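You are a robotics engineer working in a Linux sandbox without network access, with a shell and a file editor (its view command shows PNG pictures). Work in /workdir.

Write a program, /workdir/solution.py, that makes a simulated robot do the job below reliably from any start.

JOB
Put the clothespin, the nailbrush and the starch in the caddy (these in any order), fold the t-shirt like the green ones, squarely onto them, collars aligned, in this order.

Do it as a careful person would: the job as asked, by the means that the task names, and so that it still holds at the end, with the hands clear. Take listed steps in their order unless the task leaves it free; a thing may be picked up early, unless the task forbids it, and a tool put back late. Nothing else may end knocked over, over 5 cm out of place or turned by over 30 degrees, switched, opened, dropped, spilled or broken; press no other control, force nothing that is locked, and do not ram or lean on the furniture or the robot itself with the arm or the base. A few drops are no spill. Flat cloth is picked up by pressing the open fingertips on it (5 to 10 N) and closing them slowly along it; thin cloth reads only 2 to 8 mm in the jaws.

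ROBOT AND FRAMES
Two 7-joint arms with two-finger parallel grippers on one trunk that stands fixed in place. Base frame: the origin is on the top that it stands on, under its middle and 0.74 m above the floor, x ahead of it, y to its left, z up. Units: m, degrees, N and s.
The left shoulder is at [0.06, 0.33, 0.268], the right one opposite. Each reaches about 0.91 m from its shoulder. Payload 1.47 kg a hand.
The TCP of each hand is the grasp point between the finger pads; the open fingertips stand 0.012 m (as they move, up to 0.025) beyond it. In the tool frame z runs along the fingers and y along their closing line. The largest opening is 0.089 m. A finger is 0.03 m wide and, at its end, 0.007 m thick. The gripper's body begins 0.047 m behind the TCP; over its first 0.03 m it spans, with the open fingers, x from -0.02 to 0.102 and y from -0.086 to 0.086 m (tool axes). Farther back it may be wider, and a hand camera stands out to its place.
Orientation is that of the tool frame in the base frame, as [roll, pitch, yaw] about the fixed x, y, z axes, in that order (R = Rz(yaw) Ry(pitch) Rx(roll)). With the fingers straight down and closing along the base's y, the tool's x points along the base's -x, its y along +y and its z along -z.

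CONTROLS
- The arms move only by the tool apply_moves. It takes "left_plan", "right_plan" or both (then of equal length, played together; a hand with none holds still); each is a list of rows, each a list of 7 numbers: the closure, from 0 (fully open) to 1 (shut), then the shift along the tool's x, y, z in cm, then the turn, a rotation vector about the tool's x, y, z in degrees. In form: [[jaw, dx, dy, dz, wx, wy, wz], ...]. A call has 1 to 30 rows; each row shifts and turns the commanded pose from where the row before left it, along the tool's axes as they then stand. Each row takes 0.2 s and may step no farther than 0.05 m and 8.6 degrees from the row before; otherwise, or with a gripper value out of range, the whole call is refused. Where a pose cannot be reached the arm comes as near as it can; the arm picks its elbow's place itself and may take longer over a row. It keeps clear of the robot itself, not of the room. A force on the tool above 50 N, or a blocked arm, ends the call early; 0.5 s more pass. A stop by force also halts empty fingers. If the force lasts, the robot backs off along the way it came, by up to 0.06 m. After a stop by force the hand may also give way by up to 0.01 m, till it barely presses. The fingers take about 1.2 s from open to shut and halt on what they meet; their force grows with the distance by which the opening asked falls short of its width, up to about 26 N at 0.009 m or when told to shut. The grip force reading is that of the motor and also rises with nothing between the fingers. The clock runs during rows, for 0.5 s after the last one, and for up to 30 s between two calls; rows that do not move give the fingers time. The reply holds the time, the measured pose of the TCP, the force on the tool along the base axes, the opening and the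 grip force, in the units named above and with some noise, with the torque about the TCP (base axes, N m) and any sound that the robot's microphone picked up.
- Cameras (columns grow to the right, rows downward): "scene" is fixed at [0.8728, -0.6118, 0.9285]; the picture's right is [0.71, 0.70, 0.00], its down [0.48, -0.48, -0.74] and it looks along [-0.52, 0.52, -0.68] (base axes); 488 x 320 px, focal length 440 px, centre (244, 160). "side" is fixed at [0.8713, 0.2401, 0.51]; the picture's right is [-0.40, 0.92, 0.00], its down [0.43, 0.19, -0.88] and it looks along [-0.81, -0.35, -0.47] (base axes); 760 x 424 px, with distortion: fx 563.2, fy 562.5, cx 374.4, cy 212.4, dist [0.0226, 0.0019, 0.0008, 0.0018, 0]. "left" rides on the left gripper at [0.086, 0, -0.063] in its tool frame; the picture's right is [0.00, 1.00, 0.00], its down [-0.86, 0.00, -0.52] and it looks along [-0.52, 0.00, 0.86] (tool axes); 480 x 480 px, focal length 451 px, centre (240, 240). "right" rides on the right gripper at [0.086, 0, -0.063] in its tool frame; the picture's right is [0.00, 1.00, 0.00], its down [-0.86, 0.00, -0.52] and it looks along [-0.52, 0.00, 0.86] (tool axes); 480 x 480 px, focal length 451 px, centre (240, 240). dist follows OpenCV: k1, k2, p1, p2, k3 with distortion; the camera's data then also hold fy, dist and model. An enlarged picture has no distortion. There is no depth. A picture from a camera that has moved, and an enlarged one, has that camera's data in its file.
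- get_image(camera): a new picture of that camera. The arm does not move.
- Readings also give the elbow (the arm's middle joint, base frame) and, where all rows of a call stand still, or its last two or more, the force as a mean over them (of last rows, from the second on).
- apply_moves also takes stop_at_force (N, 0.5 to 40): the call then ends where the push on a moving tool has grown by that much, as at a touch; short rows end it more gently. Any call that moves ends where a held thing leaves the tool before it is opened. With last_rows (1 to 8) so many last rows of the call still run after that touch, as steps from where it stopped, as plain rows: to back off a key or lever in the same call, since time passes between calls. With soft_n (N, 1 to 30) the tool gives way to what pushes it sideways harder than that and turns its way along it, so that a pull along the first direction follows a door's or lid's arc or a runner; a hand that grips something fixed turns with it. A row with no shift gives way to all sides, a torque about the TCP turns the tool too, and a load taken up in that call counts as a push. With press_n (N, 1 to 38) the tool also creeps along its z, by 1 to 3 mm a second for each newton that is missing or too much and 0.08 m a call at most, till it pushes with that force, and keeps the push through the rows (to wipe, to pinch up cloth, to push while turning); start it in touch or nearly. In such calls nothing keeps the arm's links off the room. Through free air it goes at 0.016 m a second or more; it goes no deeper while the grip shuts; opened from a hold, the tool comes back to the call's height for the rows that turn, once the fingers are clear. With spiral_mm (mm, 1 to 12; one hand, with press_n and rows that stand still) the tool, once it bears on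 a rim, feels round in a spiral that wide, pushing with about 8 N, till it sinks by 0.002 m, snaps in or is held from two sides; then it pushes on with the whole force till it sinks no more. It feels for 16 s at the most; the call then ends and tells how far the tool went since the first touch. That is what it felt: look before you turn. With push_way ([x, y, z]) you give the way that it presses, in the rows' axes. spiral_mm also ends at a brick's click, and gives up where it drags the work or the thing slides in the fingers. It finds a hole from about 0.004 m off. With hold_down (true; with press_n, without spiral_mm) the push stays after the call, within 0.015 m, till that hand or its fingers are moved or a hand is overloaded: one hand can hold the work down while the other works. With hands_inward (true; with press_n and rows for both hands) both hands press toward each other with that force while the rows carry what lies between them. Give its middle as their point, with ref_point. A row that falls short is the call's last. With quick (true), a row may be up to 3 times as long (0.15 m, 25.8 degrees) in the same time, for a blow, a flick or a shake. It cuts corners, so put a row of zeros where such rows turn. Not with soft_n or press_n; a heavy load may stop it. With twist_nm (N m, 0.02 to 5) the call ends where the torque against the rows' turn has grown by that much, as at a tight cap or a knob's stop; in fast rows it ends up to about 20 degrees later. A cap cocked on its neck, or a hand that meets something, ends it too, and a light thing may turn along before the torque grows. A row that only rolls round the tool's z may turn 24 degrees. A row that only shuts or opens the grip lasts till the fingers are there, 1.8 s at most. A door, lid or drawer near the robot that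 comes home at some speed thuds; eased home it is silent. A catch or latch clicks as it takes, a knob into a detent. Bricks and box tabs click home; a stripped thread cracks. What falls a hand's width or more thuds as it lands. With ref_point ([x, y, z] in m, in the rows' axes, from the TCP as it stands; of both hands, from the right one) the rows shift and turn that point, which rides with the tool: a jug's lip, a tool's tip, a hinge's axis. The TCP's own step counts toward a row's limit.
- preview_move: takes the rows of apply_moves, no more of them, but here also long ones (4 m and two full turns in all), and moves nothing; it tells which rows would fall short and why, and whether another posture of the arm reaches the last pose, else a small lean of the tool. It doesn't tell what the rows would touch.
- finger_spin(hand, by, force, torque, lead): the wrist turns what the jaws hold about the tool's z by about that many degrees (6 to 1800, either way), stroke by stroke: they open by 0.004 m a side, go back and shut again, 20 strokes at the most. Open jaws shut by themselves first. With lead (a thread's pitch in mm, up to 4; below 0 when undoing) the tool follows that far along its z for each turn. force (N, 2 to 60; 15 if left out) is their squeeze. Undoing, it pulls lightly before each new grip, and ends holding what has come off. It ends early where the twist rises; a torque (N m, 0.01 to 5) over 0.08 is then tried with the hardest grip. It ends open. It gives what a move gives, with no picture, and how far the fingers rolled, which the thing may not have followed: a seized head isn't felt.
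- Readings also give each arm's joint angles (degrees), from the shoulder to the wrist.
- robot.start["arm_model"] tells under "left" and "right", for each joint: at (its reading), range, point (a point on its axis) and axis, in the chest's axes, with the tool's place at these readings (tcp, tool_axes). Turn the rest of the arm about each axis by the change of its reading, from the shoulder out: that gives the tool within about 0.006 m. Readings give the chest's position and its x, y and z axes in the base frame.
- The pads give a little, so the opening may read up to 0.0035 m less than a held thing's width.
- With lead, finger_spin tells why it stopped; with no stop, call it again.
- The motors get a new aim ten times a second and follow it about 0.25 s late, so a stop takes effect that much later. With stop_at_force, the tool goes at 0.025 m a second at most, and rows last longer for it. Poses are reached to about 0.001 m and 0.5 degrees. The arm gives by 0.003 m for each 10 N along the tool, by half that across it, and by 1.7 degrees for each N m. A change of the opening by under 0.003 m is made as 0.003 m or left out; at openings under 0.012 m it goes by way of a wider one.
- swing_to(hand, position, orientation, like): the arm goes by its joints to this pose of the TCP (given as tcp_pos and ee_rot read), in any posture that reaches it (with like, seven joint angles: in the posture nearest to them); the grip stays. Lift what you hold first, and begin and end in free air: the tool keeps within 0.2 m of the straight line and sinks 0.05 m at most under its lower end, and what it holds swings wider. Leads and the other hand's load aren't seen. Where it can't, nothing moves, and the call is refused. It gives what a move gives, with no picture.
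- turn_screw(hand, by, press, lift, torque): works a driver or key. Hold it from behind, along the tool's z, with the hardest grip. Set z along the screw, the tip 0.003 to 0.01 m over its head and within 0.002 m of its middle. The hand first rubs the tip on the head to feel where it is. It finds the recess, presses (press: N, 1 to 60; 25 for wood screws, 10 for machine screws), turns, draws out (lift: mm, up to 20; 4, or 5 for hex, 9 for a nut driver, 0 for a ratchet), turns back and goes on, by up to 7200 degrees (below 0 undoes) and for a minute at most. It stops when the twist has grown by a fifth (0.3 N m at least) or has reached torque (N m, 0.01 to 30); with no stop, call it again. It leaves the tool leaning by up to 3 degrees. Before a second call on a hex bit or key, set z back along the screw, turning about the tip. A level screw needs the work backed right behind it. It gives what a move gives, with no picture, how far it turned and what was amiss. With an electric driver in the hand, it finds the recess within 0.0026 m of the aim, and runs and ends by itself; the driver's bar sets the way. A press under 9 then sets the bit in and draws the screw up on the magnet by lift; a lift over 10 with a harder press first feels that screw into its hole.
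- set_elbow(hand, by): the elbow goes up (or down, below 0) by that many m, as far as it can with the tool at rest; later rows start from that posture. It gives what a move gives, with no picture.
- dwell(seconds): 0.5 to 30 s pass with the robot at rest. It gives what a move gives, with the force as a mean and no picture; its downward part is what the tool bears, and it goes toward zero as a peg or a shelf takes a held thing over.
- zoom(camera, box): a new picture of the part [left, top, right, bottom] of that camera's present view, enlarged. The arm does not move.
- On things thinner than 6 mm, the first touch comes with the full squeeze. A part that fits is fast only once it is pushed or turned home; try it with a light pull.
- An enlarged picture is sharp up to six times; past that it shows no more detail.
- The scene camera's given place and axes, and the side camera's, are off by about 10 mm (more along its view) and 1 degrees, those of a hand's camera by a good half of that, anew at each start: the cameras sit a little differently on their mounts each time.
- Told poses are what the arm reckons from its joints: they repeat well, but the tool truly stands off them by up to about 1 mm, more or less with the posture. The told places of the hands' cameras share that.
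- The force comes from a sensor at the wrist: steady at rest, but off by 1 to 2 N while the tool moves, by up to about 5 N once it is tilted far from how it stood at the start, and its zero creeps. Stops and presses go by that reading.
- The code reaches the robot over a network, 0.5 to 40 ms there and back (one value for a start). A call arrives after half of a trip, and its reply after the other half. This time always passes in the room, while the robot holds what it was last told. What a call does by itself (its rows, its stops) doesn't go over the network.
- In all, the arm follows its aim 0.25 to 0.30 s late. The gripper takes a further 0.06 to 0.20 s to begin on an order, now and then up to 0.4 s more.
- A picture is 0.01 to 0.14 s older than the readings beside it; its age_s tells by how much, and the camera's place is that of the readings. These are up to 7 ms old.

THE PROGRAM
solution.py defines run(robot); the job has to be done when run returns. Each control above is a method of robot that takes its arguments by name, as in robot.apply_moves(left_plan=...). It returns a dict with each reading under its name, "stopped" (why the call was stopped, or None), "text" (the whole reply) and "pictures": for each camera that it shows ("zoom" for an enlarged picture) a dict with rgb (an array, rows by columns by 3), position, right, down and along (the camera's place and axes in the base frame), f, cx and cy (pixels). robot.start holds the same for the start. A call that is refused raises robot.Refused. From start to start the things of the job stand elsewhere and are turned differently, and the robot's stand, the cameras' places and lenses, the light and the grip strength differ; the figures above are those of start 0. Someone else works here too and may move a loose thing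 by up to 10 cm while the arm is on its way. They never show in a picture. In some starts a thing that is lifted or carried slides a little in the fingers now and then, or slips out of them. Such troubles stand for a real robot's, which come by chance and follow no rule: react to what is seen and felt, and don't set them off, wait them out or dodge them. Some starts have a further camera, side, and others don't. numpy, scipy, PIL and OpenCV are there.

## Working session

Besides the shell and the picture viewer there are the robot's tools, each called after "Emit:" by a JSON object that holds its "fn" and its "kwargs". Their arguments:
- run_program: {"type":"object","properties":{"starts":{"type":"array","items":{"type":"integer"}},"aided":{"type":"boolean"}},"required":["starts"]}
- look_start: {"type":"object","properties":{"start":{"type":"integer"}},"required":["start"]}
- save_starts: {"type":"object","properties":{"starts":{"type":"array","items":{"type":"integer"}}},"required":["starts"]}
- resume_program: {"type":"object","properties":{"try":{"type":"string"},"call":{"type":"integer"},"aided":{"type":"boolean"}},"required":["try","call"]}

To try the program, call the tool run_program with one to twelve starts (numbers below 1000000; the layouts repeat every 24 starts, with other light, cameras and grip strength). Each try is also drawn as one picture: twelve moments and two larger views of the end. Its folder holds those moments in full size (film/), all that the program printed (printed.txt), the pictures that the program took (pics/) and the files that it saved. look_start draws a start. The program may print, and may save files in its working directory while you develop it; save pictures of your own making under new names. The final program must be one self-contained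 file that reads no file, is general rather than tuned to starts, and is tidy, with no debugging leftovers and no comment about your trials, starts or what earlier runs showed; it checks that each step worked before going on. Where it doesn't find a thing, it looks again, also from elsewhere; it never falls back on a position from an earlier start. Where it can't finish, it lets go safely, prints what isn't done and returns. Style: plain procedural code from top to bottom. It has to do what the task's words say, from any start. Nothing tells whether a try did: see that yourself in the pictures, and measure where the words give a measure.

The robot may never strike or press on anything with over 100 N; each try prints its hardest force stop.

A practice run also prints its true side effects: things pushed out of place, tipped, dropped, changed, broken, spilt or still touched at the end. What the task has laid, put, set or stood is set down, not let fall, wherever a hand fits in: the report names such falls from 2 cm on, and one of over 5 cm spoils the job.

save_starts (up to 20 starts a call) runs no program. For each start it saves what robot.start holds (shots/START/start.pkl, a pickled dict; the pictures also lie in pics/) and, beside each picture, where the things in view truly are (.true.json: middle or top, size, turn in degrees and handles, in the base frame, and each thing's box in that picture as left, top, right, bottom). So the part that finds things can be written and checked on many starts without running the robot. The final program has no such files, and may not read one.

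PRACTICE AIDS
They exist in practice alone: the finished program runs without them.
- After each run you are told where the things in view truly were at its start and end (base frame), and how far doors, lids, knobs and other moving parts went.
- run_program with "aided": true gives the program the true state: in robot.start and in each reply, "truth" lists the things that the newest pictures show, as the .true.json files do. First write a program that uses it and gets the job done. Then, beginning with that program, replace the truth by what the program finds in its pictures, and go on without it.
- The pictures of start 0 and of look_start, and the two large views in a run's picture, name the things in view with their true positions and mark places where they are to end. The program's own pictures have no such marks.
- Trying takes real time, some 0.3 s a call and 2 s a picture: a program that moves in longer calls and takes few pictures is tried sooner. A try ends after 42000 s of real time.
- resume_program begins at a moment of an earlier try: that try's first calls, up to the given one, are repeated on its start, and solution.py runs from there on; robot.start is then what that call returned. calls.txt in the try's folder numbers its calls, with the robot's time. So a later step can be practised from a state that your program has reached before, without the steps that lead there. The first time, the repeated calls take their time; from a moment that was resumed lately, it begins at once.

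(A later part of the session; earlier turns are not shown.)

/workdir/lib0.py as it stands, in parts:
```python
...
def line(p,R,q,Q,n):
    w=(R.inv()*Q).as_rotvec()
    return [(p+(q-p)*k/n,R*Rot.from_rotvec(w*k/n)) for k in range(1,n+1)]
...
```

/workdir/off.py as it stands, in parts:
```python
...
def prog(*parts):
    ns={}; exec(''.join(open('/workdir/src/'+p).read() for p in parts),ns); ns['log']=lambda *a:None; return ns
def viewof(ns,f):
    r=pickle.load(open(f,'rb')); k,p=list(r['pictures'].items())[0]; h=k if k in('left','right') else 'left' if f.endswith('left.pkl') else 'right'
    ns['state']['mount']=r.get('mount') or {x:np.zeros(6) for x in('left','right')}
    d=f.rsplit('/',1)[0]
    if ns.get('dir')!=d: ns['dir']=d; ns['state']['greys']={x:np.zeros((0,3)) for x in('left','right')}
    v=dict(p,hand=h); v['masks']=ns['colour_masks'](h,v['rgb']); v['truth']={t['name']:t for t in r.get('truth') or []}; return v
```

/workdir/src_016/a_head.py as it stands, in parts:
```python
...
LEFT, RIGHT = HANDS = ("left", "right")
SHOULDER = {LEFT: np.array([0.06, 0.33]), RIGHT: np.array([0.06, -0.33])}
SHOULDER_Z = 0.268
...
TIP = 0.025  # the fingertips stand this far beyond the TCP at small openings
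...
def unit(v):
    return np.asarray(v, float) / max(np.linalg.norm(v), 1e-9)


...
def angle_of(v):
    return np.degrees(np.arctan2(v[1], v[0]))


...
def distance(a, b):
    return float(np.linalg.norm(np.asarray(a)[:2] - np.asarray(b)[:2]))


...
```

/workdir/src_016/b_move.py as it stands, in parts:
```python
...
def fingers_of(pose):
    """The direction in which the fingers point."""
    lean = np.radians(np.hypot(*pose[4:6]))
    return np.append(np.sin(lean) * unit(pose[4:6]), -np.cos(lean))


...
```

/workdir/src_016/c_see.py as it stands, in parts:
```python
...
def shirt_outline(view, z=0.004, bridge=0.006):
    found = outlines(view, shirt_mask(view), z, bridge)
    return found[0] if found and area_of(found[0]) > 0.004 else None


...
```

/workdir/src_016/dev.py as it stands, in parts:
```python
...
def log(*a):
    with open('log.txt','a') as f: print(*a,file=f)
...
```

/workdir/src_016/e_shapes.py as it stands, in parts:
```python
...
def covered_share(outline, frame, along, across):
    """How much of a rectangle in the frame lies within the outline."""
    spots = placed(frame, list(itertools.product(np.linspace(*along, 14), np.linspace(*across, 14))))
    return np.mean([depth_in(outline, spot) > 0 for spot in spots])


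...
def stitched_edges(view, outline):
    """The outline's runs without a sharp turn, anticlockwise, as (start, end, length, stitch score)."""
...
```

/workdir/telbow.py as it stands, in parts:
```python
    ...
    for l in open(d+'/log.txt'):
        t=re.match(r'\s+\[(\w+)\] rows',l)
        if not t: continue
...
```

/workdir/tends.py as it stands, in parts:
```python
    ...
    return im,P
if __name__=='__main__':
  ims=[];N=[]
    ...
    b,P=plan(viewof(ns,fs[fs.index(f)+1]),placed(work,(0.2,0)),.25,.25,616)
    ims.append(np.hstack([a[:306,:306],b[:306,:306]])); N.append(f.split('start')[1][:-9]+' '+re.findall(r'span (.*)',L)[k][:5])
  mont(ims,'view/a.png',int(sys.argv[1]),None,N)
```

View /workdir/view/a.png

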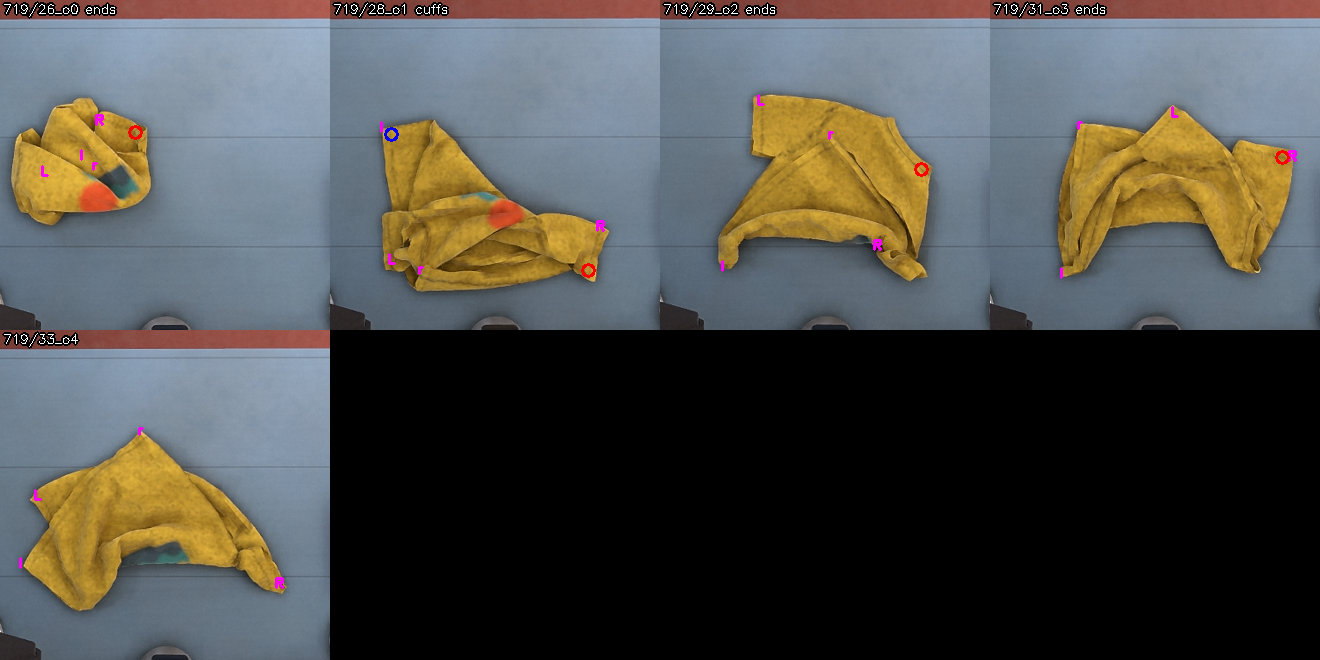

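```bash
cd /workdir; sed -i "s/+' '+re.findall(r'span (.\*)',L)\[k\]\[:5\])/)/" tends.py; ./tends.py 2 '016_start719/*_ends*' '016_start697/*_ends*' '016_start709/*_ends*' '016_start712/*_ends*' '016_start704/*_ends*' 2>&1 | tail -3
```

```text
(no output)
```

View /workdir/view/a.png

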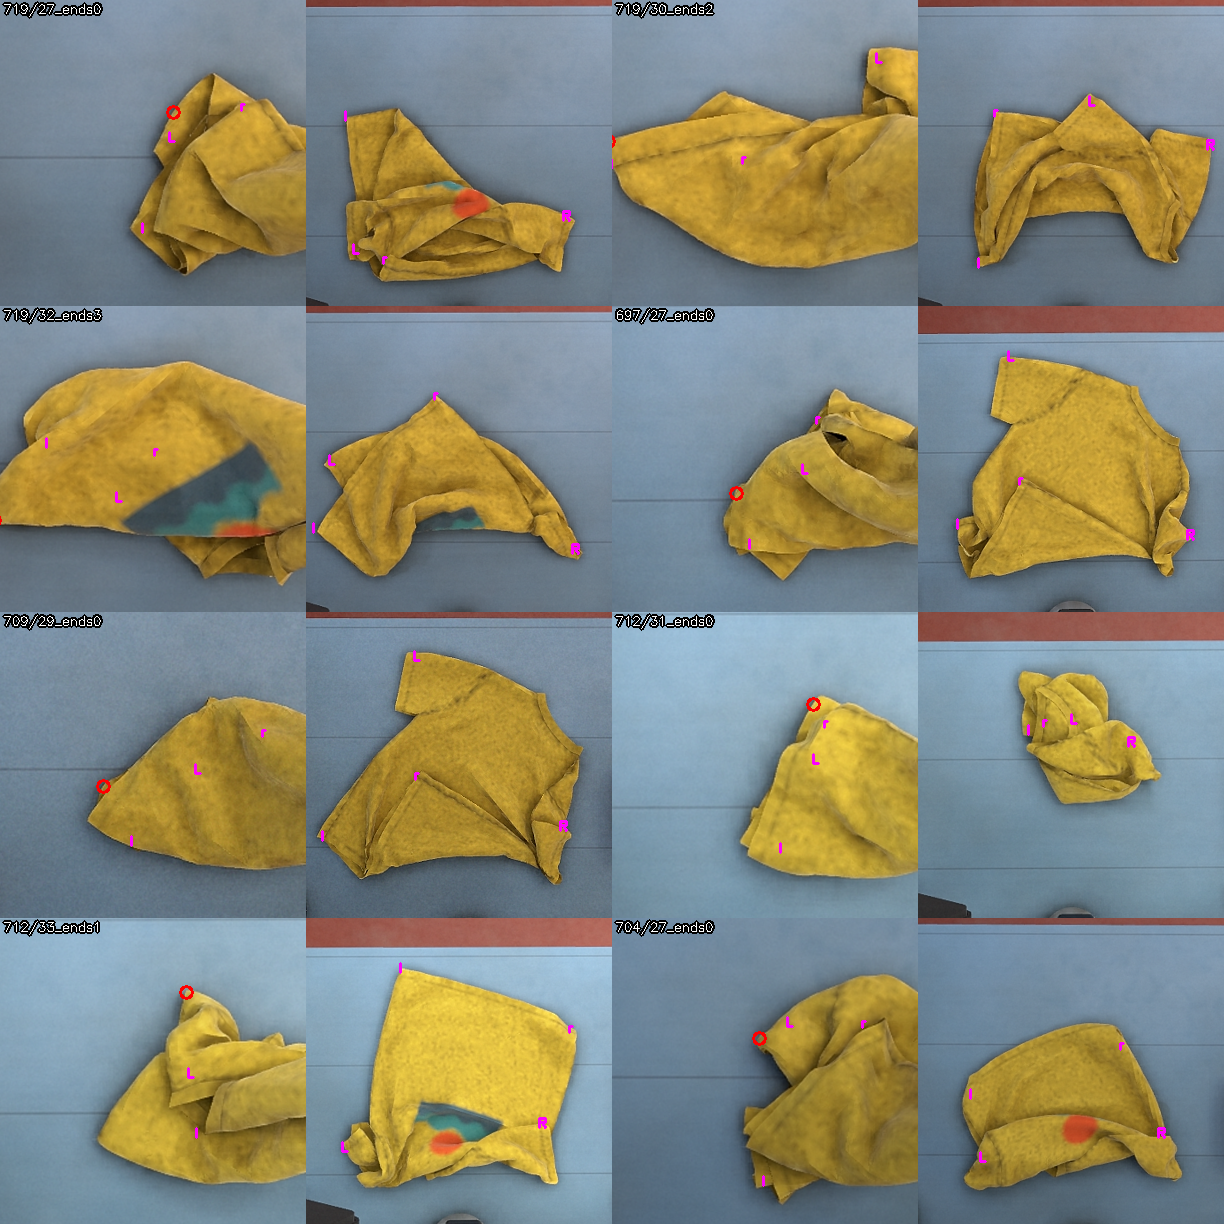

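```bash
cd /workdir; cat tres.py; for d in runs/016_*; do echo $d $(grep -E "^(bundle|lay |result)" $d/log.txt | cut -c1-120 | tr '\n' ';'); done; ./tres.py 4 '016_*/*_back_left'
```

```text
#!/usr/bin/env python3
# tres.py run 'glob' : the shirt on the pile in the true pile frame (collar down), with true box
import sys
from off import *
from mont import mont
ns=prog('a_head.py','b_move.py','c_see.py','e_shapes.py'); globals().update(ns)
ims=[];N=[]; S=1100
for f in [f for p in sys.argv[2:] for f in sorted(glob.glob('runs/'+p+'.pkl'))]:
    d=f.rsplit('/',1)[0]
    for g in sorted(glob.glob(d+'/0[1-4]_*left.pkl')): viewof(ns,g)
    v=viewof(ns,f); G=None
    for g in sorted(glob.glob(d+'/*.pkl')):
        if g>f and G and not g.endswith(('resscene.pkl','resside.pkl')): break
        t=[t for t in pickle.load(open(g,'rb')).get('truth') or [] if 'green' in t['name']]
        if t: G=max(t,key=lambda t:t['centre'][2])
    fr=np.array([*G['centre'][:2],G['yaw']+90]); t=v['truth']['yellow t-shirt']
    X,Y=np.arange(-.15,.15,1/S),np.arange(-.14,.14,1/S)
    P=placed(fr,np.dstack(np.meshgrid(X,Y,indexing='ij')).reshape(-1,2)); c,ax=camera(v); r=(np.c_[P,np.full(len(P),.058)]-c)@ax; px=np.float32(r[:,:2]/r[:,2:]*v['f']+239.5).reshape(len(X),len(Y),2)
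    im=cv2.remap(v['rgb'],px,None,cv2.INTER_CUBIC)[...,::-1].copy(); q=lambda p:(int((p[1]+.14)*S),int((p[0]+.15)*S))
    cv2.rectangle(im,q((-.1145,-.0945)),q((.1145,.0945)),(255,255,255),1); cv2.line(im,q((.05,0)),q((.14,0)),(255,255,255),1)
    C=in_frame(fr,np.array(t['corners'])[:,:2]); O=in_frame(fr,np.array(t['own_corners'])[:,:2]); K=in_frame(fr,np.array([t['neck'][:2]]))[0]
    for p in C: cv2.circle(im,q(p),3,(255,0,0),-1)
    for p in O: cv2.circle(im,q(p),3,(255,0,255),-1)
    cv2.circle(im,q(K),3,(0,0,0),-1)
    o=in_frame(fr,shirt_outline(v,.058))
    print(f.split('start')[1][:-9].ljust(14),'seen',(np.r_[o.min(0),o.max(0)]*1000).round().astype(int),'corners',(C*1000).round().astype(int).tolist(),'neck',(K*1000).round(),'top',t['top_z'],'mid',(in_frame(fr,np.array([t['centre'][:2]]))[0]*1000).round())
    ims.append(im); N.append(f.split('start')[1][:-9])
mont(ims,'view/a.png',int(sys.argv[1]),None,N)
runs/016_start696 bundle 0.218 0.171 0.927;lay [2.85e-01 4.00e-03 8.51e+00] 0.219 [0.472 0.291 5.879];result [[0.006, -0.002], [0.002, 0.006]] fill 0.833 sun [0.081 0. ] out [0.009, 0.006];result [[0.002, 0.002], [0.002, 0.001]] fill 0.863 sun [0.086 0.003] out [0.004, 0.011];
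runs/016_start697 bundle 0.216 0.181 0.945;lay [ 0.279 -0.002 -0.064] 0.215 [ 0.469 0.261 -5.793];result [[-0.003, 0.009], [0.006, -0.005]] fill 0.873 sun [0.089 0.002] out [0.003, 0.012];result [[0.001, 0.001], [0.001, 0.001]] fill 0.886 sun [0.083 0.005] out [0.004, 0.008];
runs/016_start699 bundle 0.431 0.168 0.933;bundle 0.231 0.175 0.927;lay [ 0.266 -0.024 0.088] 0.231 [0.472 0.267 7.699];result [[0.001, -0.0], [0.02, -0.004]] fill 0.863 sun [ 0.096 -0.004] out [0.006, 0.005];result [[0.01, -0.001], [0.01, -0.002]] fill 0.868 sun [0.089 0.001] out [0.003, 0.004];
runs/016_start704 bundle 0.227 0.189 0.898;lay [ 2.880e-01 2.000e-03 -3.327e+00] 0.226 [ 0.461 0.314 17.566];result [[0.007, 0.016], [0.015, 0.003]] fill 0.86 sun [0.086 0. ] out [0.007, 0.007];result [[0.01, 0.01], [0.01, 0.01]] fill 0.859 sun [0.084 0.007] out [0.006, 0.007];
runs/016_start707 bundle 0.223 0.177 0.953;lay [0.28 0.034 3.402] 0.223 [ 0.474 0.32 -15.324];result [[-0.001, -0.007], [0.006, 0.003]] fill 0.925 sun [0.1 0.01] out [0.004, 0.002];result [[0.002, -0.002], [0.002, -0.002]] fill 0.93 sun [0.097 0.005] out [0.003, 0.003];
runs/016_start708 bundle 0.223 0.177 0.953;lay [0.284 0.008 3.49 ] 0.223 [0.452 0.281 1.958];result [[0.0, 0.001], [0.013, 0.001]] fill 0.906 sun [0.096 0.004] out [0.005, 0.004];result [[0.006, 0.001], [0.006, 0.001]] fill 0.914 sun [0.09 0.003] out [0.005, 0.002];
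runs/016_start709 bundle 0.217 0.181 0.924;lay [0.29 0.031 2.494] 0.216 [ 0.457 0.345 17.004];result [[-0.001, 0.002], [0.012, -0.005]] fill 0.865 sun [0.09 0.002] out [0.004, 0.008];result [[0.004, -0.003], [0.004, -0.003]] fill 0.895 sun [0.084 0.003] out [0.006, 0.004];
runs/016_start711 bundle 0.229 0.188 0.93;lay [0.33 0.027 4.445] 0.227 [0.489 0.332 6.601];result [[0.003, 0.003], [0.015, 0.014]] fill 0.844 sun [0.087 0.011] out [0.011, 0.005];result [[0.009, 0.009], [0.008, 0.009]] fill 0.843 sun [0.084 0.01 ] out [0.008, 0.008];
runs/016_start712 bundle 0.218 0.178 0.922;lay [ 0.261 -0.003 2.173] 0.215 [ 0.451 0.334 21.958];result [[-0.003, 0.013], [0.001, -0.001]] fill 0.845 sun [ 0.087 -0. ] out [0.007, 0.013];result [[-0.0, 0.007], [-0.001, 0.006]] fill 0.846 sun [0.086 0.006] out [0.007, 0.012];
runs/016_start714 bundle 0.225 0.18 0.934;lay [0.29 0.031 2.406] 0.224 [ 0.47 0.297 -17.024];result [[-0.003, 0.016], [0.016, -0.006]] fill 0.863 sun [ 0.095 -0.002] out [0.003, 0.011];result [[0.006, 0.003], [0.007, 0.003]] fill 0.88 sun [0.087 0.007] out [0.004, 0.009];
runs/016_start716 bundle 0.219 0.18 0.94;lay [0.342 0.012 6.768] 0.219 [ 0.46 0.282 -21.448];result [[-0.001, 0.01], [0.005, -0.0]] fill 0.876 sun [0.09 0.001] out [0.003, 0.009];result [[0.002, 0.005], [0.003, 0.005]] fill 0.876 sun [0.087 0.006] out [0.003, 0.009];
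runs/016_start719
696/45_back    seen [-123  -91  114  102] corners [[107, -67], [75, 105], [-114, 80], [-109, -80]] neck [102.   2.] top 0.078 mid [-16.   3.]
697/46_back    seen [-111 -103  121   88] corners [[108, 79], [-101, 82], [-103, -82], [100, -104]] neck [112.  -9.] top 0.085 mid [-7. -3.]
699/45_back    seen [-114  -93  137   91] corners [[118, -83], [106, 84], [-112, 75], [-107, -84]] neck [121.  -5.] top 0.08 mid [-7. -3.]
704/44_back    seen [-119 -109  130   99] corners [[113, -89], [102, 80], [-112, 82], [-108, -91]] neck [122.  -4.] top 0.078 mid [-13.  -6.]
707/47_back    seen [-112  -85  122   99] corners [[112, 92], [-108, 76], [-106, -83], [117, -87]] neck [119.   2.] top 0.076 mid [-5.  4.]
708/50_back    seen [-114  -95  127   95] corners [[111, -90], [109, 95], [-103, 83], [-105, -85]] neck [121.  -1.] top 0.081 mid [-6. -2.]
709/46_back    seen [-114  -97  125   87] corners [[100, -97], [110, 74], [-99, 84], [-112, -73]] neck [114. -14.] top 0.079 mid [-9.  0.]
711/43_back    seen [-119  -97  127  108] corners [[109, -83], [91, 97], [-109, 85], [-109, -84]] neck [115.  12.] top 0.075 mid [-12.   2.]
712/49_back    seen [-112 -107  115   94] corners [[88, -111], [101, 80], [-98, 85], [-95, -86]] neck [107.  -8.] top 0.08 mid [-12.  -3.]
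714/46_back    seen [-112 -109  130   88] corners [[113, 78], [-98, 86], [-104, -88], [108, -104]] neck [124. -22.] top 0.081 mid [-4. -7.]
716/45_back    seen [-115 -103  119   95] corners [[101, 95], [-107, 82], [-108, -88], [112, -79]] neck [114.  -3.] top 0.077 mid [-10.  -0.]
```

View /workdir/view/a.png

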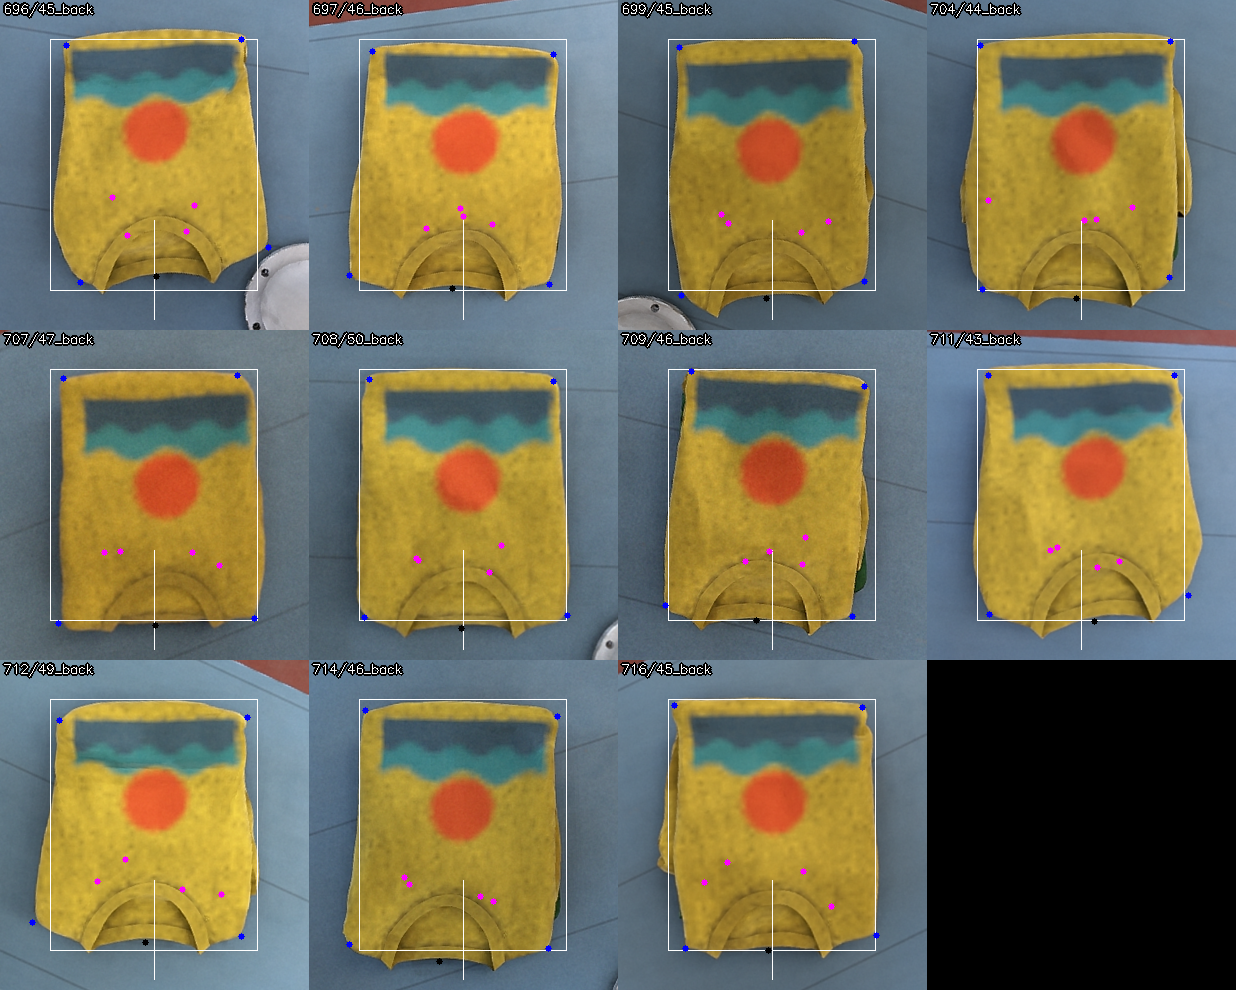

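```bash
cd /workdir; cat > telb2.py <<'E'
import glob,re,sys
from off import *
ns=prog('a_head.py','b_move.py'); globals().update(ns)
def model(hand,pose):
    fingers = fingers_of(pose)
    flange = pose[:3] - 0.247 * fingers - np.append(SHOULDER[hand], SHOULDER_Z)
    wrist = flange - 0.076 * unit(flange - (flange @ fingers) * fingers)
    span = np.linalg.norm(wrist)
    rise = np.arcsin(wrist[2] / span) + np.arccos(np.clip((span ** 2 - 0.0346) / (0.595 * span),-1,1))
    return 0.298*np.cos(rise),span,angle_of(flange),wrist
if __name__=='__main__':
  R=[]
  for d in sorted(glob.glob('runs/01[2346]_*')):
    for l in open(d+'/log.txt'):
        t=re.match(r'\s+\[(\w+)\] rows',l)
        if not t: continue
        for h,p,o,e in re.findall(r' ([lr]) \[(.*?)\] \[(.*?)\] F.*? e(-?\d\.\d+)',l):
            pose=np.array([*map(float,p.split(',')),*map(float,o.split(',')),0]); pose[:3]-=TIP*fingers_of(pose)
            hand=LEFT if h=='l' else RIGHT
            m,s,b,w=model(hand,pose); R.append((h=='l',m,s,b*(1 if h=='l' else -1),float(e),'blocked' in l and f'({hand}' in l and 'outside' in l,int(d.split('start')[1])%24,re.sub(r'\d','',t.group(1)),pose[2]))
  import pickle; pickle.dump(R,open('elb.pkl','wb'))
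  im=np.full((600,1200,3),255,np.uint8)
  for L,m,s,b,e,bl,lay,tg,z in R:
    c=(0,0,255) if bl else (0,160,0) if b>20 else (255,0,0) if b<-50 else (0,0,0)
    cv2.circle(im,(int((m+.25)*1200)+600*(1-L),int((.25-e)*1200)),4 if bl else 1,c,-1) if m<.25 else 0
  for k in (0,600):
    for v in np.arange(-.2,.21,.05):
        cv2.line(im,(int((v+.25)*1200)+k,0),(int((v+.25)*1200)+k,600),(200,200,200)); cv2.line(im,(0,int((.25-v)*1200)),(1200,int((.25-v)*1200)),(200,200,200))
        cv2.putText(im,f'{v:.2f}',(int((v+.25)*1200)+k-15,590),0,.4,(0,0,0)); cv2.putText(im,f'{v:.2f}',(k,int((.25-v)*1200)),0,.4,(0,0,0))
  cv2.imwrite('view/a.png',im)
  for r in R:
    if r[5] and r[4]<-.1: print('L' if r[0] else 'R','m %.2f span %.2f bear %.0f e %.2f'%r[1:5],r[6:8])
  import collections
  M=collections.defaultdict(lambda:9)
  for r in R:
    if not r[5]: M[r[6],r[0]]=min(M[r[6],r[0]],r[4])
  print([(k,M[k,True],M[k,False]) for k in range(24)])
E
python3 telb2.py; for d in runs/01[2346]_*; do n=$(grep -c "on something outside" $d/log.txt); [ $n -gt 0 ] && echo $d $(( ${d##*start} % 24 )) $n; done
```

```text
L m -0.16 span 0.24 bear -61 e -0.16 (15, 'cross')
L m -0.18 span 0.19 bear -61 e -0.15 (21, 'cross')
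R m -0.16 span 0.27 bear -29 e -0.12 (19, 'ends')
R m -0.20 span 0.20 bear -55 e -0.16 (20, 'ends')
R m -0.19 span 0.23 bear -49 e -0.16 (20, 'cuffs')
L m -0.13 span 0.11 bear 80 e -0.15 (8, 'home')
[(0, -0.17, -0.16), (1, -0.2, -0.16), (2, -0.18, -0.17), (3, -0.17, -0.17), (4, -0.16, -0.13), (5, -0.16, -0.17), (6, -0.16, -0.13), (7, -0.18, -0.14), (8, -0.18, -0.14), (9, -0.17, -0.19), (10, -0.16, -0.13), (11, -0.16, -0.14), (12, -0.17, -0.17), (13, -0.17, -0.15), (14, -0.17, -0.16), (15, -0.15, -0.15), (16, -0.16, -0.18), (17, -0.17, -0.1), (18, -0.18, -0.12), (19, -0.08, -0.15), (20, -0.15, -0.16), (21, -0.14, -0.14), (22, -0.15, -0.14), (23, -0.18, -0.16)]
runs/012_start231 15 2
runs/012_start285 21 2
runs/013_start235 19 19
runs/013_start356 20 4
runs/014_start668 20 2
runs/016_start704 8 1
```

View /workdir/view/a.png

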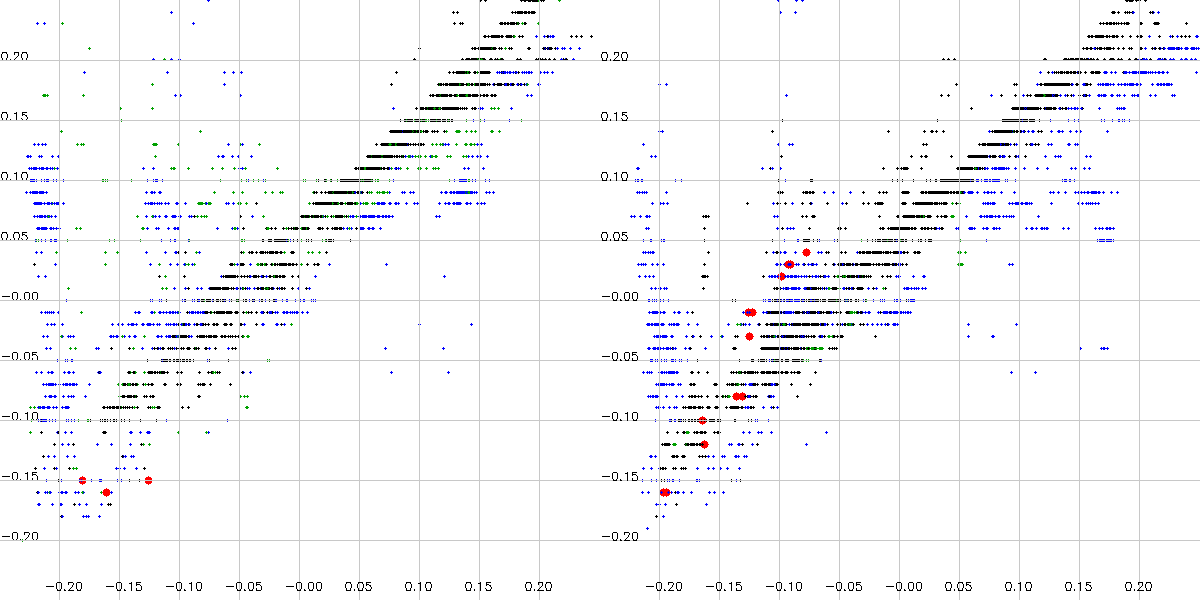

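```bash
cd /workdir; cat > telb3.py <<'E'
from telb2 import *
for d in sorted(glob.glob('runs/'+sys.argv[1])):
    prev=''
    for l in open(d+'/log.txt'):
        t=re.match(r'\s+\[(\w+)\] rows (\d+)',l)
        if t:
          for h,p,o,e in re.findall(r' ([lr]) \[(.*?)\] \[(.*?)\] F.*? e(-?\d\.\d+)',l):
            pose=np.array([*map(float,p.split(',')),*map(float,o.split(',')),0]); pose[:3]-=TIP*fingers_of(pose)
            hand=LEFT if h=='l' else RIGHT
            m,s,b,w=model(hand,pose)
            if float(e)<float(sys.argv[2]): print(d[-3:],t.group(1),h,p,'|',o,'| e',e,'m %.2f span %.2f b %.0f'%(m,s,b),'SW' if 'swung' in prev else '')
        prev=l
E
python3 telb3.py '016_*' -0.115
```

```text
696 items r 0.174, -0.212, 0.109 | 180, -15, 0 | e -0.13 m -0.19 span 0.19 b 33 
696 items r 0.174, -0.212, 0.111 | 180, -15, 0 | e -0.13 m -0.19 span 0.19 b 33 
696 items r 0.174, -0.212, 0.14 | 180, -15, 0 | e -0.14 m -0.20 span 0.21 b 33 
696 cross l 0.076, 0.047, 0.122 | 238, -8, -13 | e -0.15 m -0.17 span 0.18 b -76 SW
696 cross r 0.082, -0.054, 0.122 | 134, -10, 11 | e -0.13 m -0.16 span 0.19 b 73 SW
696 dock l 0.167, 0.513, 0.14 | 362, 0, 0 | e -0.16 m -0.21 span 0.20 b 60 
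697 items r 0.175, -0.21, 0.139 | 180, -15, 0 | e -0.12 m -0.20 span 0.21 b 33 
697 cuffs1 r 0.109, -0.152, 0.123 | 218, -5, -4 | e -0.15 m -0.21 span 0.19 b 70 SW
697 cross l 0.076, 0.041, 0.122 | 232, -9, -12 | e -0.14 m -0.15 span 0.19 b -76 SW
697 cross r 0.076, -0.053, 0.122 | 128, -9, 12 | e -0.15 m -0.17 span 0.19 b 75 SW
699 items r 0.179, -0.457, 0.141 | 180, -15, 0 | e -0.12 m -0.19 span 0.22 b -34 
699 cross l 0.08, 0.037, 0.123 | 231, -9, -11 | e -0.13 m -0.14 span 0.20 b -76 SW
699 cross r 0.075, -0.071, 0.122 | 127, -9, 12 | e -0.16 m -0.19 span 0.17 b 74 SW
699 cross l 0.084, 0.04, 0.14 | 231, -9, -12 | e -0.12 m -0.16 span 0.21 b -74 
699 cross l 0.083, 0.04, 0.122 | 231, -9, -12 | e -0.13 m -0.15 span 0.20 b -74 SW
699 cross r 0.083, -0.067, 0.122 | 127, -9, 12 | e -0.15 m -0.18 span 0.18 b 72 SW
699 dock l 0.166, 0.14, 0.13 | 15, -1, 3 | e -0.16 m -0.18 span 0.21 b -62 SW
699 dock l 0.233, 0.186, 0.14 | 15, 0, 0 | e -0.14 m -0.19 span 0.21 b -40 
704 items r 0.22, -0.161, 0.107 | 180, 0, 0 | e -0.13 m -0.17 span 0.19 b 47 
704 items r 0.221, -0.162, 0.106 | 180, 0, 0 | e -0.13 m -0.17 span 0.19 b 46 
704 items r 0.221, -0.162, 0.14 | 180, 0, 0 | e -0.14 m -0.18 span 0.21 b 46 
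704 hem1 l 0.289, 0.162, 0.119 | 111, 4, -9 | e -0.13 m -0.15 span 0.20 b -31 SW
704 cross l 0.096, 0.064, 0.122 | 229, -10, -11 | e -0.18 m -0.17 span 0.19 b -69 SW
704 home l 0.126, 0.523, 0.013 | 378, 7, 2 | e -0.15 m -0.13 span 0.11 b 80 
707 room r 0.277, -0.278, 0.133 | 283, 0, 0 | e -0.12 m -0.19 span 0.20 b 13 
707 cross l 0.091, 0.085, 0.122 | 235, -8, -12 | e -0.16 m -0.21 span 0.16 b -70 SW
707 back r 0.276, -0.278, 0.134 | 283, -1, 5 | e -0.12 m -0.19 span 0.20 b 7 SW
708 room r 0.296, -0.36, 0.135 | 270, 0, 0 | e -0.12 m -0.17 span 0.21 b -7 
708 cross l 0.085, 0.055, 0.122 | 234, -9, -12 | e -0.15 m -0.17 span 0.19 b -73 SW
708 cross r 0.087, -0.055, 0.122 | 130, -10, 11 | e -0.16 m -0.16 span 0.19 b 72 SW
708 dock l 0.073, 0.552, 0.129 | 360, 0, -1 | e -0.14 m -0.19 span 0.20 b 87 SW
708 dock l 0.072, 0.552, 0.048 | 360, 0, -1 | e -0.12 m -0.13 span 0.16 b 87 
708 dock l 0.138, 0.55, 0.14 | 360, 0, 0 | e -0.16 m -0.18 span 0.21 b 70 
708 home l 0.269, 0.386, 0.131 | 90, -3, 12 | e -0.12 m -0.19 span 0.20 b -0 SW
708 home l 0.262, 0.405, 0.14 | 90, -2, 12 | e -0.14 m -0.20 span 0.19 b 5 
709 items r 0.223, -0.162, 0.106 | 180, 0, 0 | e -0.12 m -0.16 span 0.19 b 46 
709 items r 0.222, -0.162, 0.107 | 180, 0, 0 | e -0.12 m -0.17 span 0.19 b 46 
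709 items r 0.222, -0.162, 0.141 | 180, 0, 0 | e -0.14 m -0.18 span 0.21 b 46 
709 cuffs1 r 0.12, -0.136, 0.12 | 213, 0, 0 | e -0.15 m -0.21 span 0.18 b 73 SW
709 cross l 0.097, 0.071, 0.122 | 233, -9, -12 | e -0.17 m -0.18 span 0.18 b -69 SW
711 cross l 0.132, 0.053, 0.122 | 237, -8, -13 | e -0.15 m -0.15 span 0.20 b -63 SW
712 items r 0.176, -0.211, 0.11 | 180, -15, 0 | e -0.13 m -0.19 span 0.19 b 33 
712 items r 0.176, -0.211, 0.112 | 180, -15, 0 | e -0.13 m -0.19 span 0.19 b 33 
712 items r 0.176, -0.211, 0.141 | 180, -15, 0 | e -0.14 m -0.20 span 0.21 b 33 
712 cross l 0.076, 0.043, 0.122 | 234, -9, -12 | e -0.14 m -0.15 span 0.19 b -76 SW
712 cross r 0.067, -0.058, 0.122 | 130, -10, 11 | e -0.15 m -0.17 span 0.18 b 76 SW
714 items r 0.243, -0.201, 0.14 | 288, 1, 0 | e -0.12 m -0.20 span 0.20 b 36 
714 cross l 0.11, 0.072, 0.122 | 234, -9, -12 | e -0.18 m -0.18 span 0.18 b -65 SW
714 home l 0.266, 0.351, 0.14 | 70, 2, 12 | e -0.14 m -0.22 span 0.18 b -10 
716 cross l 0.141, 0.056, 0.122 | 237, -8, -13 | e -0.14 m -0.15 span 0.20 b -61 SW
716 cross r 0.147, -0.055, 0.122 | 133, -10, 11 | e -0.13 m -0.13 span 0.22 b 59 SW
719 room r 0.297, -0.36, 0.135 | 270, 0, 0 | e -0.12 m -0.17 span 0.21 b -7 
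719 cuffs1 r 0.124, -0.152, 0.122 | 236, -3, -5 | e -0.16 m -0.20 span 0.19 b 69 SW
```

```bash
cd /workdir; cat off.py tcuff2.py; cat > tc3.py <<'E'
from tends import *
for f in sys.argv[1:]:
    f=glob.glob('runs/'+f+'*.pkl')[0]; d=f.rsplit('/',1)[0]
    for g in sorted(glob.glob(d+'/0[1-4]_*left.pkl')): viewof(ns,g)
    v=viewof(ns,f); o=shirt_outline(v); print(f, v['truth']['yellow t-shirt']['own_corners'])
    for a,b,l,s in stitched_edges(v,o):
        frame, width = np.append(a, angle_of(b-a)), distance(a,b)
        print(a.round(3),b.round(3),l,round(s,3),[round(covered_share(o, frame, (st, st + 0.015), (0.015, 0.035)),2) for st in (-0.027, width + 0.012)])
E
python3 tc3.py 016_start719/29 016_start719/31 016_start719/33 016_start719/28
```

```text
# offline access to the program's functions
import pickle,glob,sys,numpy as np,cv2
def prog(*parts):
    ns={}; exec(''.join(open('/workdir/src/'+p).read() for p in parts),ns); ns['log']=lambda *a:None; return ns
def viewof(ns,f):
    r=pickle.load(open(f,'rb')); k,p=list(r['pictures'].items())[0]; h=k if k in('left','right') else 'left' if f.endswith('left.pkl') else 'right'
    ns['state']['mount']=r.get('mount') or {x:np.zeros(6) for x in('left','right')}
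    d=f.rsplit('/',1)[0]
    if ns.get('dir')!=d: ns['dir']=d; ns['state']['greys']={x:np.zeros((0,3)) for x in('left','right')}
    v=dict(p,hand=h); v['masks']=ns['colour_masks'](h,v['rgb']); v['truth']={t['name']:t for t in r.get('truth') or []}; return v
from tends import *
import pickle
R=[]
for d in sorted(glob.glob('runs/01[234]_*')+glob.glob('runs/009_*')):
    for g in sorted(glob.glob(d+'/0[1-4]_*left.pkl')): viewof(ns,g)
    for f in sorted(glob.glob(d+'/*_o[0-9]*_left.pkl')):
        v=viewof(ns,f); o=shirt_outline(v); t=v['truth'].get('yellow t-shirt')
        if o is None or not t: continue
        C=np.array(t['own_corners'])[:,:2]; P=evenly(o,.002)
        for a,b,l,s in stitched_edges(v,o):
            if l<.125 and s>.025:
                fr,w=np.append(a,angle_of(b-a)),distance(a,b); h=[covered_share(o,fr,(x,x+.015),(.015,.035)) for x in(-.027,w+.012)]
                i,j=[np.linalg.norm(P-p,axis=1).argmin() for p in(a,b)]; run=P[np.arange(i,j+len(P)*(j<i)+1)%len(P)]; q=in_frame(fr,run)[:,1]
                dc=min(distance(p,c) for p in(a,b) for c in C[2:]); dh=min(distance(p,c) for p in(a,b) for c in C[:2]); dn=distance((a+b)/2,t['neck'])
                R.append((f,a,b,l,s,h,q.min(),q.max(),[inward_at(o,p)[1] for p in(a,b)],dc,dh,dn,covered_share(o,fr,(.015,w-.015),(.01,.06))))
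pickle.dump(R,open('/tmp/cuffs.pkl','wb'))
print(len(R))
for r in R:
    if '_o0' in r[0] and int(r[0].split('/')[-1][:2])<42: continue
    if sum(r[5])<1.3 and r[4]>.03: print(r[0][5:-9].ljust(22),'T' if r[9]<.025 else '-','l %3d s %.3f h %.1f %.1f bow %3d %3d sh %.2f %.2f dc %3d dh %3d dn %3d body %.2f'%(r[3]*1000,r[4],*r[5],r[6]*1000,r[7]*1000,*r[8],r[9]*1000,r[10]*1000,r[11]*1000,r[12]))
runs/016_start719/29_o2_left.pkl [[0.346, -0.01, 0.019], [0.13, 0.165, 0.004], [0.402, 0.107, 0.009], [0.164, -0.083, 0.047]]
[ 0.292 -0.172] [ 0.373 -0.107] 0.107 0.131 [np.float64(0.66), np.float64(0.83)]
[ 0.373 -0.107] [0.403 0.006] 0.119 0.001 [np.float64(0.63), np.float64(1.0)]
[ 0.373 -0.107] [0.407 0.114] 0.228 0.005 [np.float64(0.41), np.float64(0.0)]
[0.403 0.006] [0.407 0.114] 0.11 -0.005 [np.float64(1.0), np.float64(0.0)]
[0.407 0.114] [0.319 0.122] 0.091 0.028 [np.float64(0.0), np.float64(0.18)]
[0.303 0.089] [0.189 0.168] 0.14 0.008 [np.float64(1.0), np.float64(1.0)]
[0.303 0.089] [0.137 0.173] 0.193 0.002 [np.float64(1.0), np.float64(0.0)]
[0.168 0.141] [ 0.172 -0.02 ] 0.166 -0.003 [np.float64(0.79), np.float64(1.0)]
[0.168 0.141] [ 0.183 -0.055] 0.204 -0.005 [np.float64(0.77), np.float64(1.0)]
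[0.18  0.112] [ 0.172 -0.02 ] 0.134 0.003 [np.float64(1.0), np.float64(1.0)]
[0.18  0.112] [ 0.183 -0.055] 0.172 0.0 [np.float64(1.0), np.float64(1.0)]
[ 0.177 -0.073] [ 0.111 -0.131] 0.092 -0.001 [np.float64(1.0), np.float64(0.16)]
[ 0.147 -0.148] [ 0.292 -0.172] 0.149 -0.01 [np.float64(0.99), np.float64(0.23)]
[ 0.196 -0.16 ] [ 0.292 -0.172] 0.099 0.006 [np.float64(1.0), np.float64(0.34)]
runs/016_start719/31_o3_left.pkl [[0.363, 0.123, 0.002], [0.119, 0.15, 0.009], [0.382, -0.031, 0.009], [0.31, -0.222, 0.002]]
[ 0.317 -0.22 ] [ 0.336 -0.141] 0.083 0.069 [np.float64(0.0), np.float64(0.77)]
[ 0.319 -0.12 ] [ 0.382 -0.048] 0.096 0.011 [np.float64(1.0), np.float64(0.82)]
[ 0.319 -0.12 ] [ 0.392 -0.028] 0.119 0.01 [np.float64(1.0), np.float64(0.0)]
[0.347 0.02 ] [0.363 0.123] 0.107 -0.018 [np.float64(1.0), np.float64(0.0)]
[0.363 0.123] [0.26  0.155] 0.109 -0.019 [np.float64(0.0), np.float64(1.0)]
[0.363 0.123] [0.216 0.159] 0.154 0.014 [np.float64(0.0), np.float64(1.0)]
[0.363 0.123] [0.118 0.155] 0.253 0.003 [np.float64(0.0), np.float64(0.0)]
[0.26  0.155] [0.118 0.155] 0.145 -0.014 [np.float64(1.0), np.float64(0.0)]
[0.216 0.159] [0.118 0.155] 0.1 -0.027 [np.float64(1.0), np.float64(0.0)]
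[0.124 0.119] [0.194 0.074] 0.085 -0.021 [np.float64(0.54), np.float64(1.0)]
[0.194 0.074] [0.204 0.004] 0.072 -0.013 [np.float64(1.0), np.float64(1.0)]
[0.194 0.074] [ 0.2   -0.083] 0.159 -0.013 [np.float64(1.0), np.float64(1.0)]
[0.204 0.004] [ 0.2   -0.083] 0.088 -0.012 [np.float64(1.0), np.float64(1.0)]
[ 0.2   -0.083] [ 0.133 -0.121] 0.078 0.002 [np.float64(1.0), np.float64(0.9)]
[ 0.141 -0.166] [ 0.317 -0.22 ] 0.19 -0.002 [np.float64(0.73), np.float64(0.0)]
[ 0.141 -0.166] [ 0.202 -0.201] 0.071 0.017 [np.float64(1.0), np.float64(1.0)]
[ 0.141 -0.166] [ 0.243 -0.215] 0.114 -0.005 [np.float64(0.97), np.float64(1.0)]
[ 0.202 -0.201] [ 0.317 -0.22 ] 0.12 -0.002 [np.float64(1.0), np.float64(0.0)]
[ 0.243 -0.215] [ 0.317 -0.22 ] 0.077 -0.001 [np.float64(1.0), np.float64(0.0)]
runs/016_start719/33_o4_left.pkl [[0.401, 0.039, 0.002], [0.184, 0.235, 0.009], [0.295, 0.21, 0.008], [0.151, -0.185, 0.001]]
[ 0.222 -0.158] [ 0.303 -0.088] 0.108 -0.026 [np.float64(1.0), np.float64(1.0)]
[ 0.222 -0.158] [ 0.335 -0.029] 0.176 -0.042 [np.float64(1.0), np.float64(1.0)]
[ 0.222 -0.158] [0.397 0.04 ] 0.269 -0.012 [np.float64(1.0), np.float64(0.0)]
[ 0.266 -0.125] [ 0.335 -0.029] 0.121 -0.085 [np.float64(1.0), np.float64(1.0)]
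[ 0.266 -0.125] [0.397 0.04 ] 0.214 -0.011 [np.float64(1.0), np.float64(0.0)]
[ 0.303 -0.088] [0.397 0.04 ] 0.162 0.006 [np.float64(1.0), np.float64(0.0)]
[ 0.335 -0.029] [0.397 0.04 ] 0.094 -0.006 [np.float64(1.0), np.float64(0.0)]
[0.397 0.04 ] [0.322 0.178] 0.162 -0.016 [np.float64(0.08), np.float64(1.0)]
[0.397 0.04 ] [0.306 0.207] 0.196 -0.023 [np.float64(0.08), np.float64(0.3)]
[0.397 0.04 ] [0.292 0.218] 0.214 -0.019 [np.float64(0.05), np.float64(0.0)]
[0.356 0.089] [0.322 0.178] 0.096 -0.032 [np.float64(1.0), np.float64(1.0)]
[0.356 0.089] [0.306 0.207] 0.13 -0.033 [np.float64(1.0), np.float64(0.16)]
[0.356 0.089] [0.292 0.218] 0.148 -0.03 [np.float64(1.0), np.float64(0.0)]
[0.246 0.19 ] [0.178 0.232] 0.082 0.085 [np.float64(1.0), np.float64(0.0)]
[0.178 0.232] [0.109 0.147] 0.111 -0.025 [np.float64(0.0), np.float64(0.39)]
[0.113 0.123] [0.196 0.068] 0.103 -0.029 [np.float64(0.32), np.float64(1.0)]
[0.132 0.103] [0.196 0.068] 0.075 -0.034 [np.float64(1.0), np.float64(1.0)]
[0.196 0.068] [ 0.222 -0.01 ] 0.085 -0.057 [np.float64(1.0), np.float64(1.0)]
[0.196 0.068] [ 0.219 -0.02 ] 0.096 -0.055 [np.float64(1.0), np.float64(1.0)]
[ 0.194 -0.035] [ 0.18  -0.111] 0.082 -0.015 [np.float64(0.66), np.float64(1.0)]
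[ 0.194 -0.035] [ 0.171 -0.132] 0.105 -0.015 [np.float64(0.73), np.float64(1.0)]
[ 0.194 -0.035] [ 0.144 -0.162] 0.146 -0.015 [np.float64(0.9), np.float64(0.46)]
[ 0.194 -0.035] [ 0.137 -0.187] 0.172 -0.012 [np.float64(0.88), np.float64(0.0)]
[ 0.185 -0.047] [ 0.171 -0.132] 0.089 -0.018 [np.float64(0.85), np.float64(1.0)]
[ 0.185 -0.047] [ 0.144 -0.162] 0.13 -0.016 [np.float64(0.98), np.float64(0.47)]
[ 0.185 -0.047] [ 0.137 -0.187] 0.156 -0.014 [np.float64(0.97), np.float64(0.0)]
[ 0.18  -0.111] [ 0.137 -0.187] 0.091 0.0 [np.float64(1.0), np.float64(0.0)]
[ 0.143 -0.193] [ 0.222 -0.158] 0.089 -0.046 [np.float64(0.0), np.float64(1.0)]
[ 0.143 -0.193] [ 0.266 -0.125] 0.144 -0.034 [np.float64(0.0), np.float64(1.0)]
[ 0.143 -0.193] [ 0.303 -0.088] 0.196 -0.035 [np.float64(0.0), np.float64(1.0)]
runs/016_start719/28_o1_left.pkl [[0.125, 0.122, 0.028], [0.357, 0.183, 0.011], [0.141, 0.171, 0.003], [0.195, -0.17, 0.001]]
[ 0.192 -0.178] [ 0.214 -0.063] 0.121 -0.026 [np.float64(0.0), np.float64(1.0)]
[ 0.214 -0.063] [0.335 0.068] 0.184 -0.025 [np.float64(1.0), np.float64(1.0)]
[ 0.214 -0.063] [0.367 0.105] 0.233 -0.022 [np.float64(1.0), np.float64(0.63)]
[ 0.238 -0.016] [0.335 0.068] 0.131 -0.021 [np.float64(1.0), np.float64(1.0)]
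[ 0.238 -0.016] [0.367 0.105] 0.18 -0.02 [np.float64(1.0), np.float64(0.44)]
[0.367 0.105] [0.354 0.183] 0.081 -0.034 [np.float64(0.51), np.float64(0.0)]
[0.354 0.183] [0.231 0.171] 0.126 0.093 [np.float64(0.0), np.float64(1.0)]
[0.354 0.183] [0.22  0.172] 0.137 0.092 [np.float64(0.0), np.float64(1.0)]
[0.292 0.181] [0.22  0.172] 0.074 0.085 [np.float64(1.0), np.float64(1.0)]
[0.208 0.185] [0.126 0.179] 0.084 0.069 [np.float64(0.93), np.float64(0.11)]
[0.092 0.125] [0.096 0.01 ] 0.116 0.123 [np.float64(0.65), np.float64(1.0)]
[0.092 0.125] [ 0.108 -0.065] 0.192 -0.05 [np.float64(0.57), np.float64(1.0)]
[0.092 0.125] [ 0.125 -0.123] 0.253 -0.02 [np.float64(0.46), np.float64(1.0)]
[0.096 0.01 ] [ 0.108 -0.065] 0.077 -0.094 [np.float64(1.0), np.float64(1.0)]
[0.096 0.01 ] [ 0.125 -0.123] 0.138 -0.031 [np.float64(1.0), np.float64(1.0)]
[ 0.11  -0.161] [ 0.192 -0.178] 0.09 0.059 [np.float64(0.0), np.float64(0.0)]
[ 0.11  -0.161] [ 0.185 -0.182] 0.08 0.059 [np.float64(0.0), np.float64(0.0)]
[ 0.185 -0.182] [ 0.213 -0.119] 0.074 -0.024 [np.float64(0.0), np.float64(1.0)]
[ 0.185 -0.182] [ 0.214 -0.063] 0.131 -0.026 [np.float64(0.0), np.float64(1.0)]
```

```bash
cd /workdir; sed -i "s/01\[234\]_\*/01[2346]_*/; s/l<.125 and s>.025/l<.125 and s>.005/" tcuff2.py; sed -i "s/if sum(r\[5\])<1.3 and r\[4\]>.03:/if sum(r[5])<.7 and r[4]<.04 and r[3]<.11:/" tcuff2.py; time python3 tcuff2.py
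```

```text
622
012_start101/48_o1     T l  78 s 0.031 h 0.0 0.4 bow  -1   8 sh 0.26 0.31 dc  10 dh 254 dn 225 body 0.97
012_start177/31_o3     T l 100 s 0.028 h 0.0 0.0 bow  -5   0 sh 0.31 0.32 dc   5 dh 248 dn 250 body 1.00
012_start177/31_o3     T l  86 s 0.026 h 0.0 0.0 bow   0   0 sh 0.38 0.32 dc  15 dh 248 dn 254 body 1.00
012_start204/28_o1     - l  74 s 0.026 h 0.1 0.0 bow  -3   2 sh 0.32 0.28 dc  29 dh 276 dn  89 body 0.99
012_start312/29_o2     T l  89 s 0.038 h 0.0 0.1 bow   0   1 sh 0.33 0.33 dc  14 dh 257 dn 231 body 1.00
013_start185/33_o2     T l  99 s 0.008 h 0.0 0.0 bow  -6   0 sh 0.31 0.30 dc   5 dh 240 dn 248 body 1.00
013_start185/33_o2     T l  87 s 0.010 h 0.0 0.0 bow   0   2 sh 0.33 0.30 dc  16 dh 240 dn 251 body 1.00
013_start311/28_o1     T l  73 s 0.029 h 0.0 0.4 bow  -2   4 sh 0.31 0.30 dc  13 dh 203 dn 225 body 1.00
014_start581/66_o3     T l  93 s 0.011 h 0.2 0.0 bow  -4   0 sh 0.34 0.32 dc   7 dh 271 dn 196 body 1.00
014_start592/65_o5     T l  94 s 0.013 h 0.0 0.4 bow  -6   0 sh 0.34 0.36 dc  11 dh 329 dn 117 body 1.00
014_start592/65_o5     T l  84 s 0.013 h 0.0 0.6 bow  -2   0 sh 0.34 0.36 dc   1 dh 337 dn 117 body 1.00
014_start609/29_o2     T l  96 s 0.033 h 0.0 0.1 bow  -6   0 sh 0.30 0.35 dc   7 dh 248 dn 251 body 1.00
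014_start609/29_o2     T l  86 s 0.033 h 0.0 0.1 bow  -2   1 sh 0.30 0.35 dc  16 dh 248 dn 254 body 1.00
014_start609/53_o5     T l  97 s 0.009 h 0.0 0.4 bow  -2   5 sh 0.27 0.33 dc  12 dh 272 dn 123 body 1.00
014_start609/58_o8     T l  90 s 0.015 h 0.5 0.0 bow  -1   0 sh 0.31 0.33 dc  10 dh  51 dn 215 body 1.00
016_start709/32_o3     - l 105 s 0.013 h 0.0 0.2 bow  -3   4 sh 0.31 0.36 dc  27 dh 228 dn 233 body 1.00
016_start719/29_o2     T l  91 s 0.028 h 0.0 0.2 bow  -3   0 sh 0.30 0.31 dc   9 dh 134 dn 255 body 1.00
real	0m13.235s
user	0m12.944s
sys	0m0.363s
```

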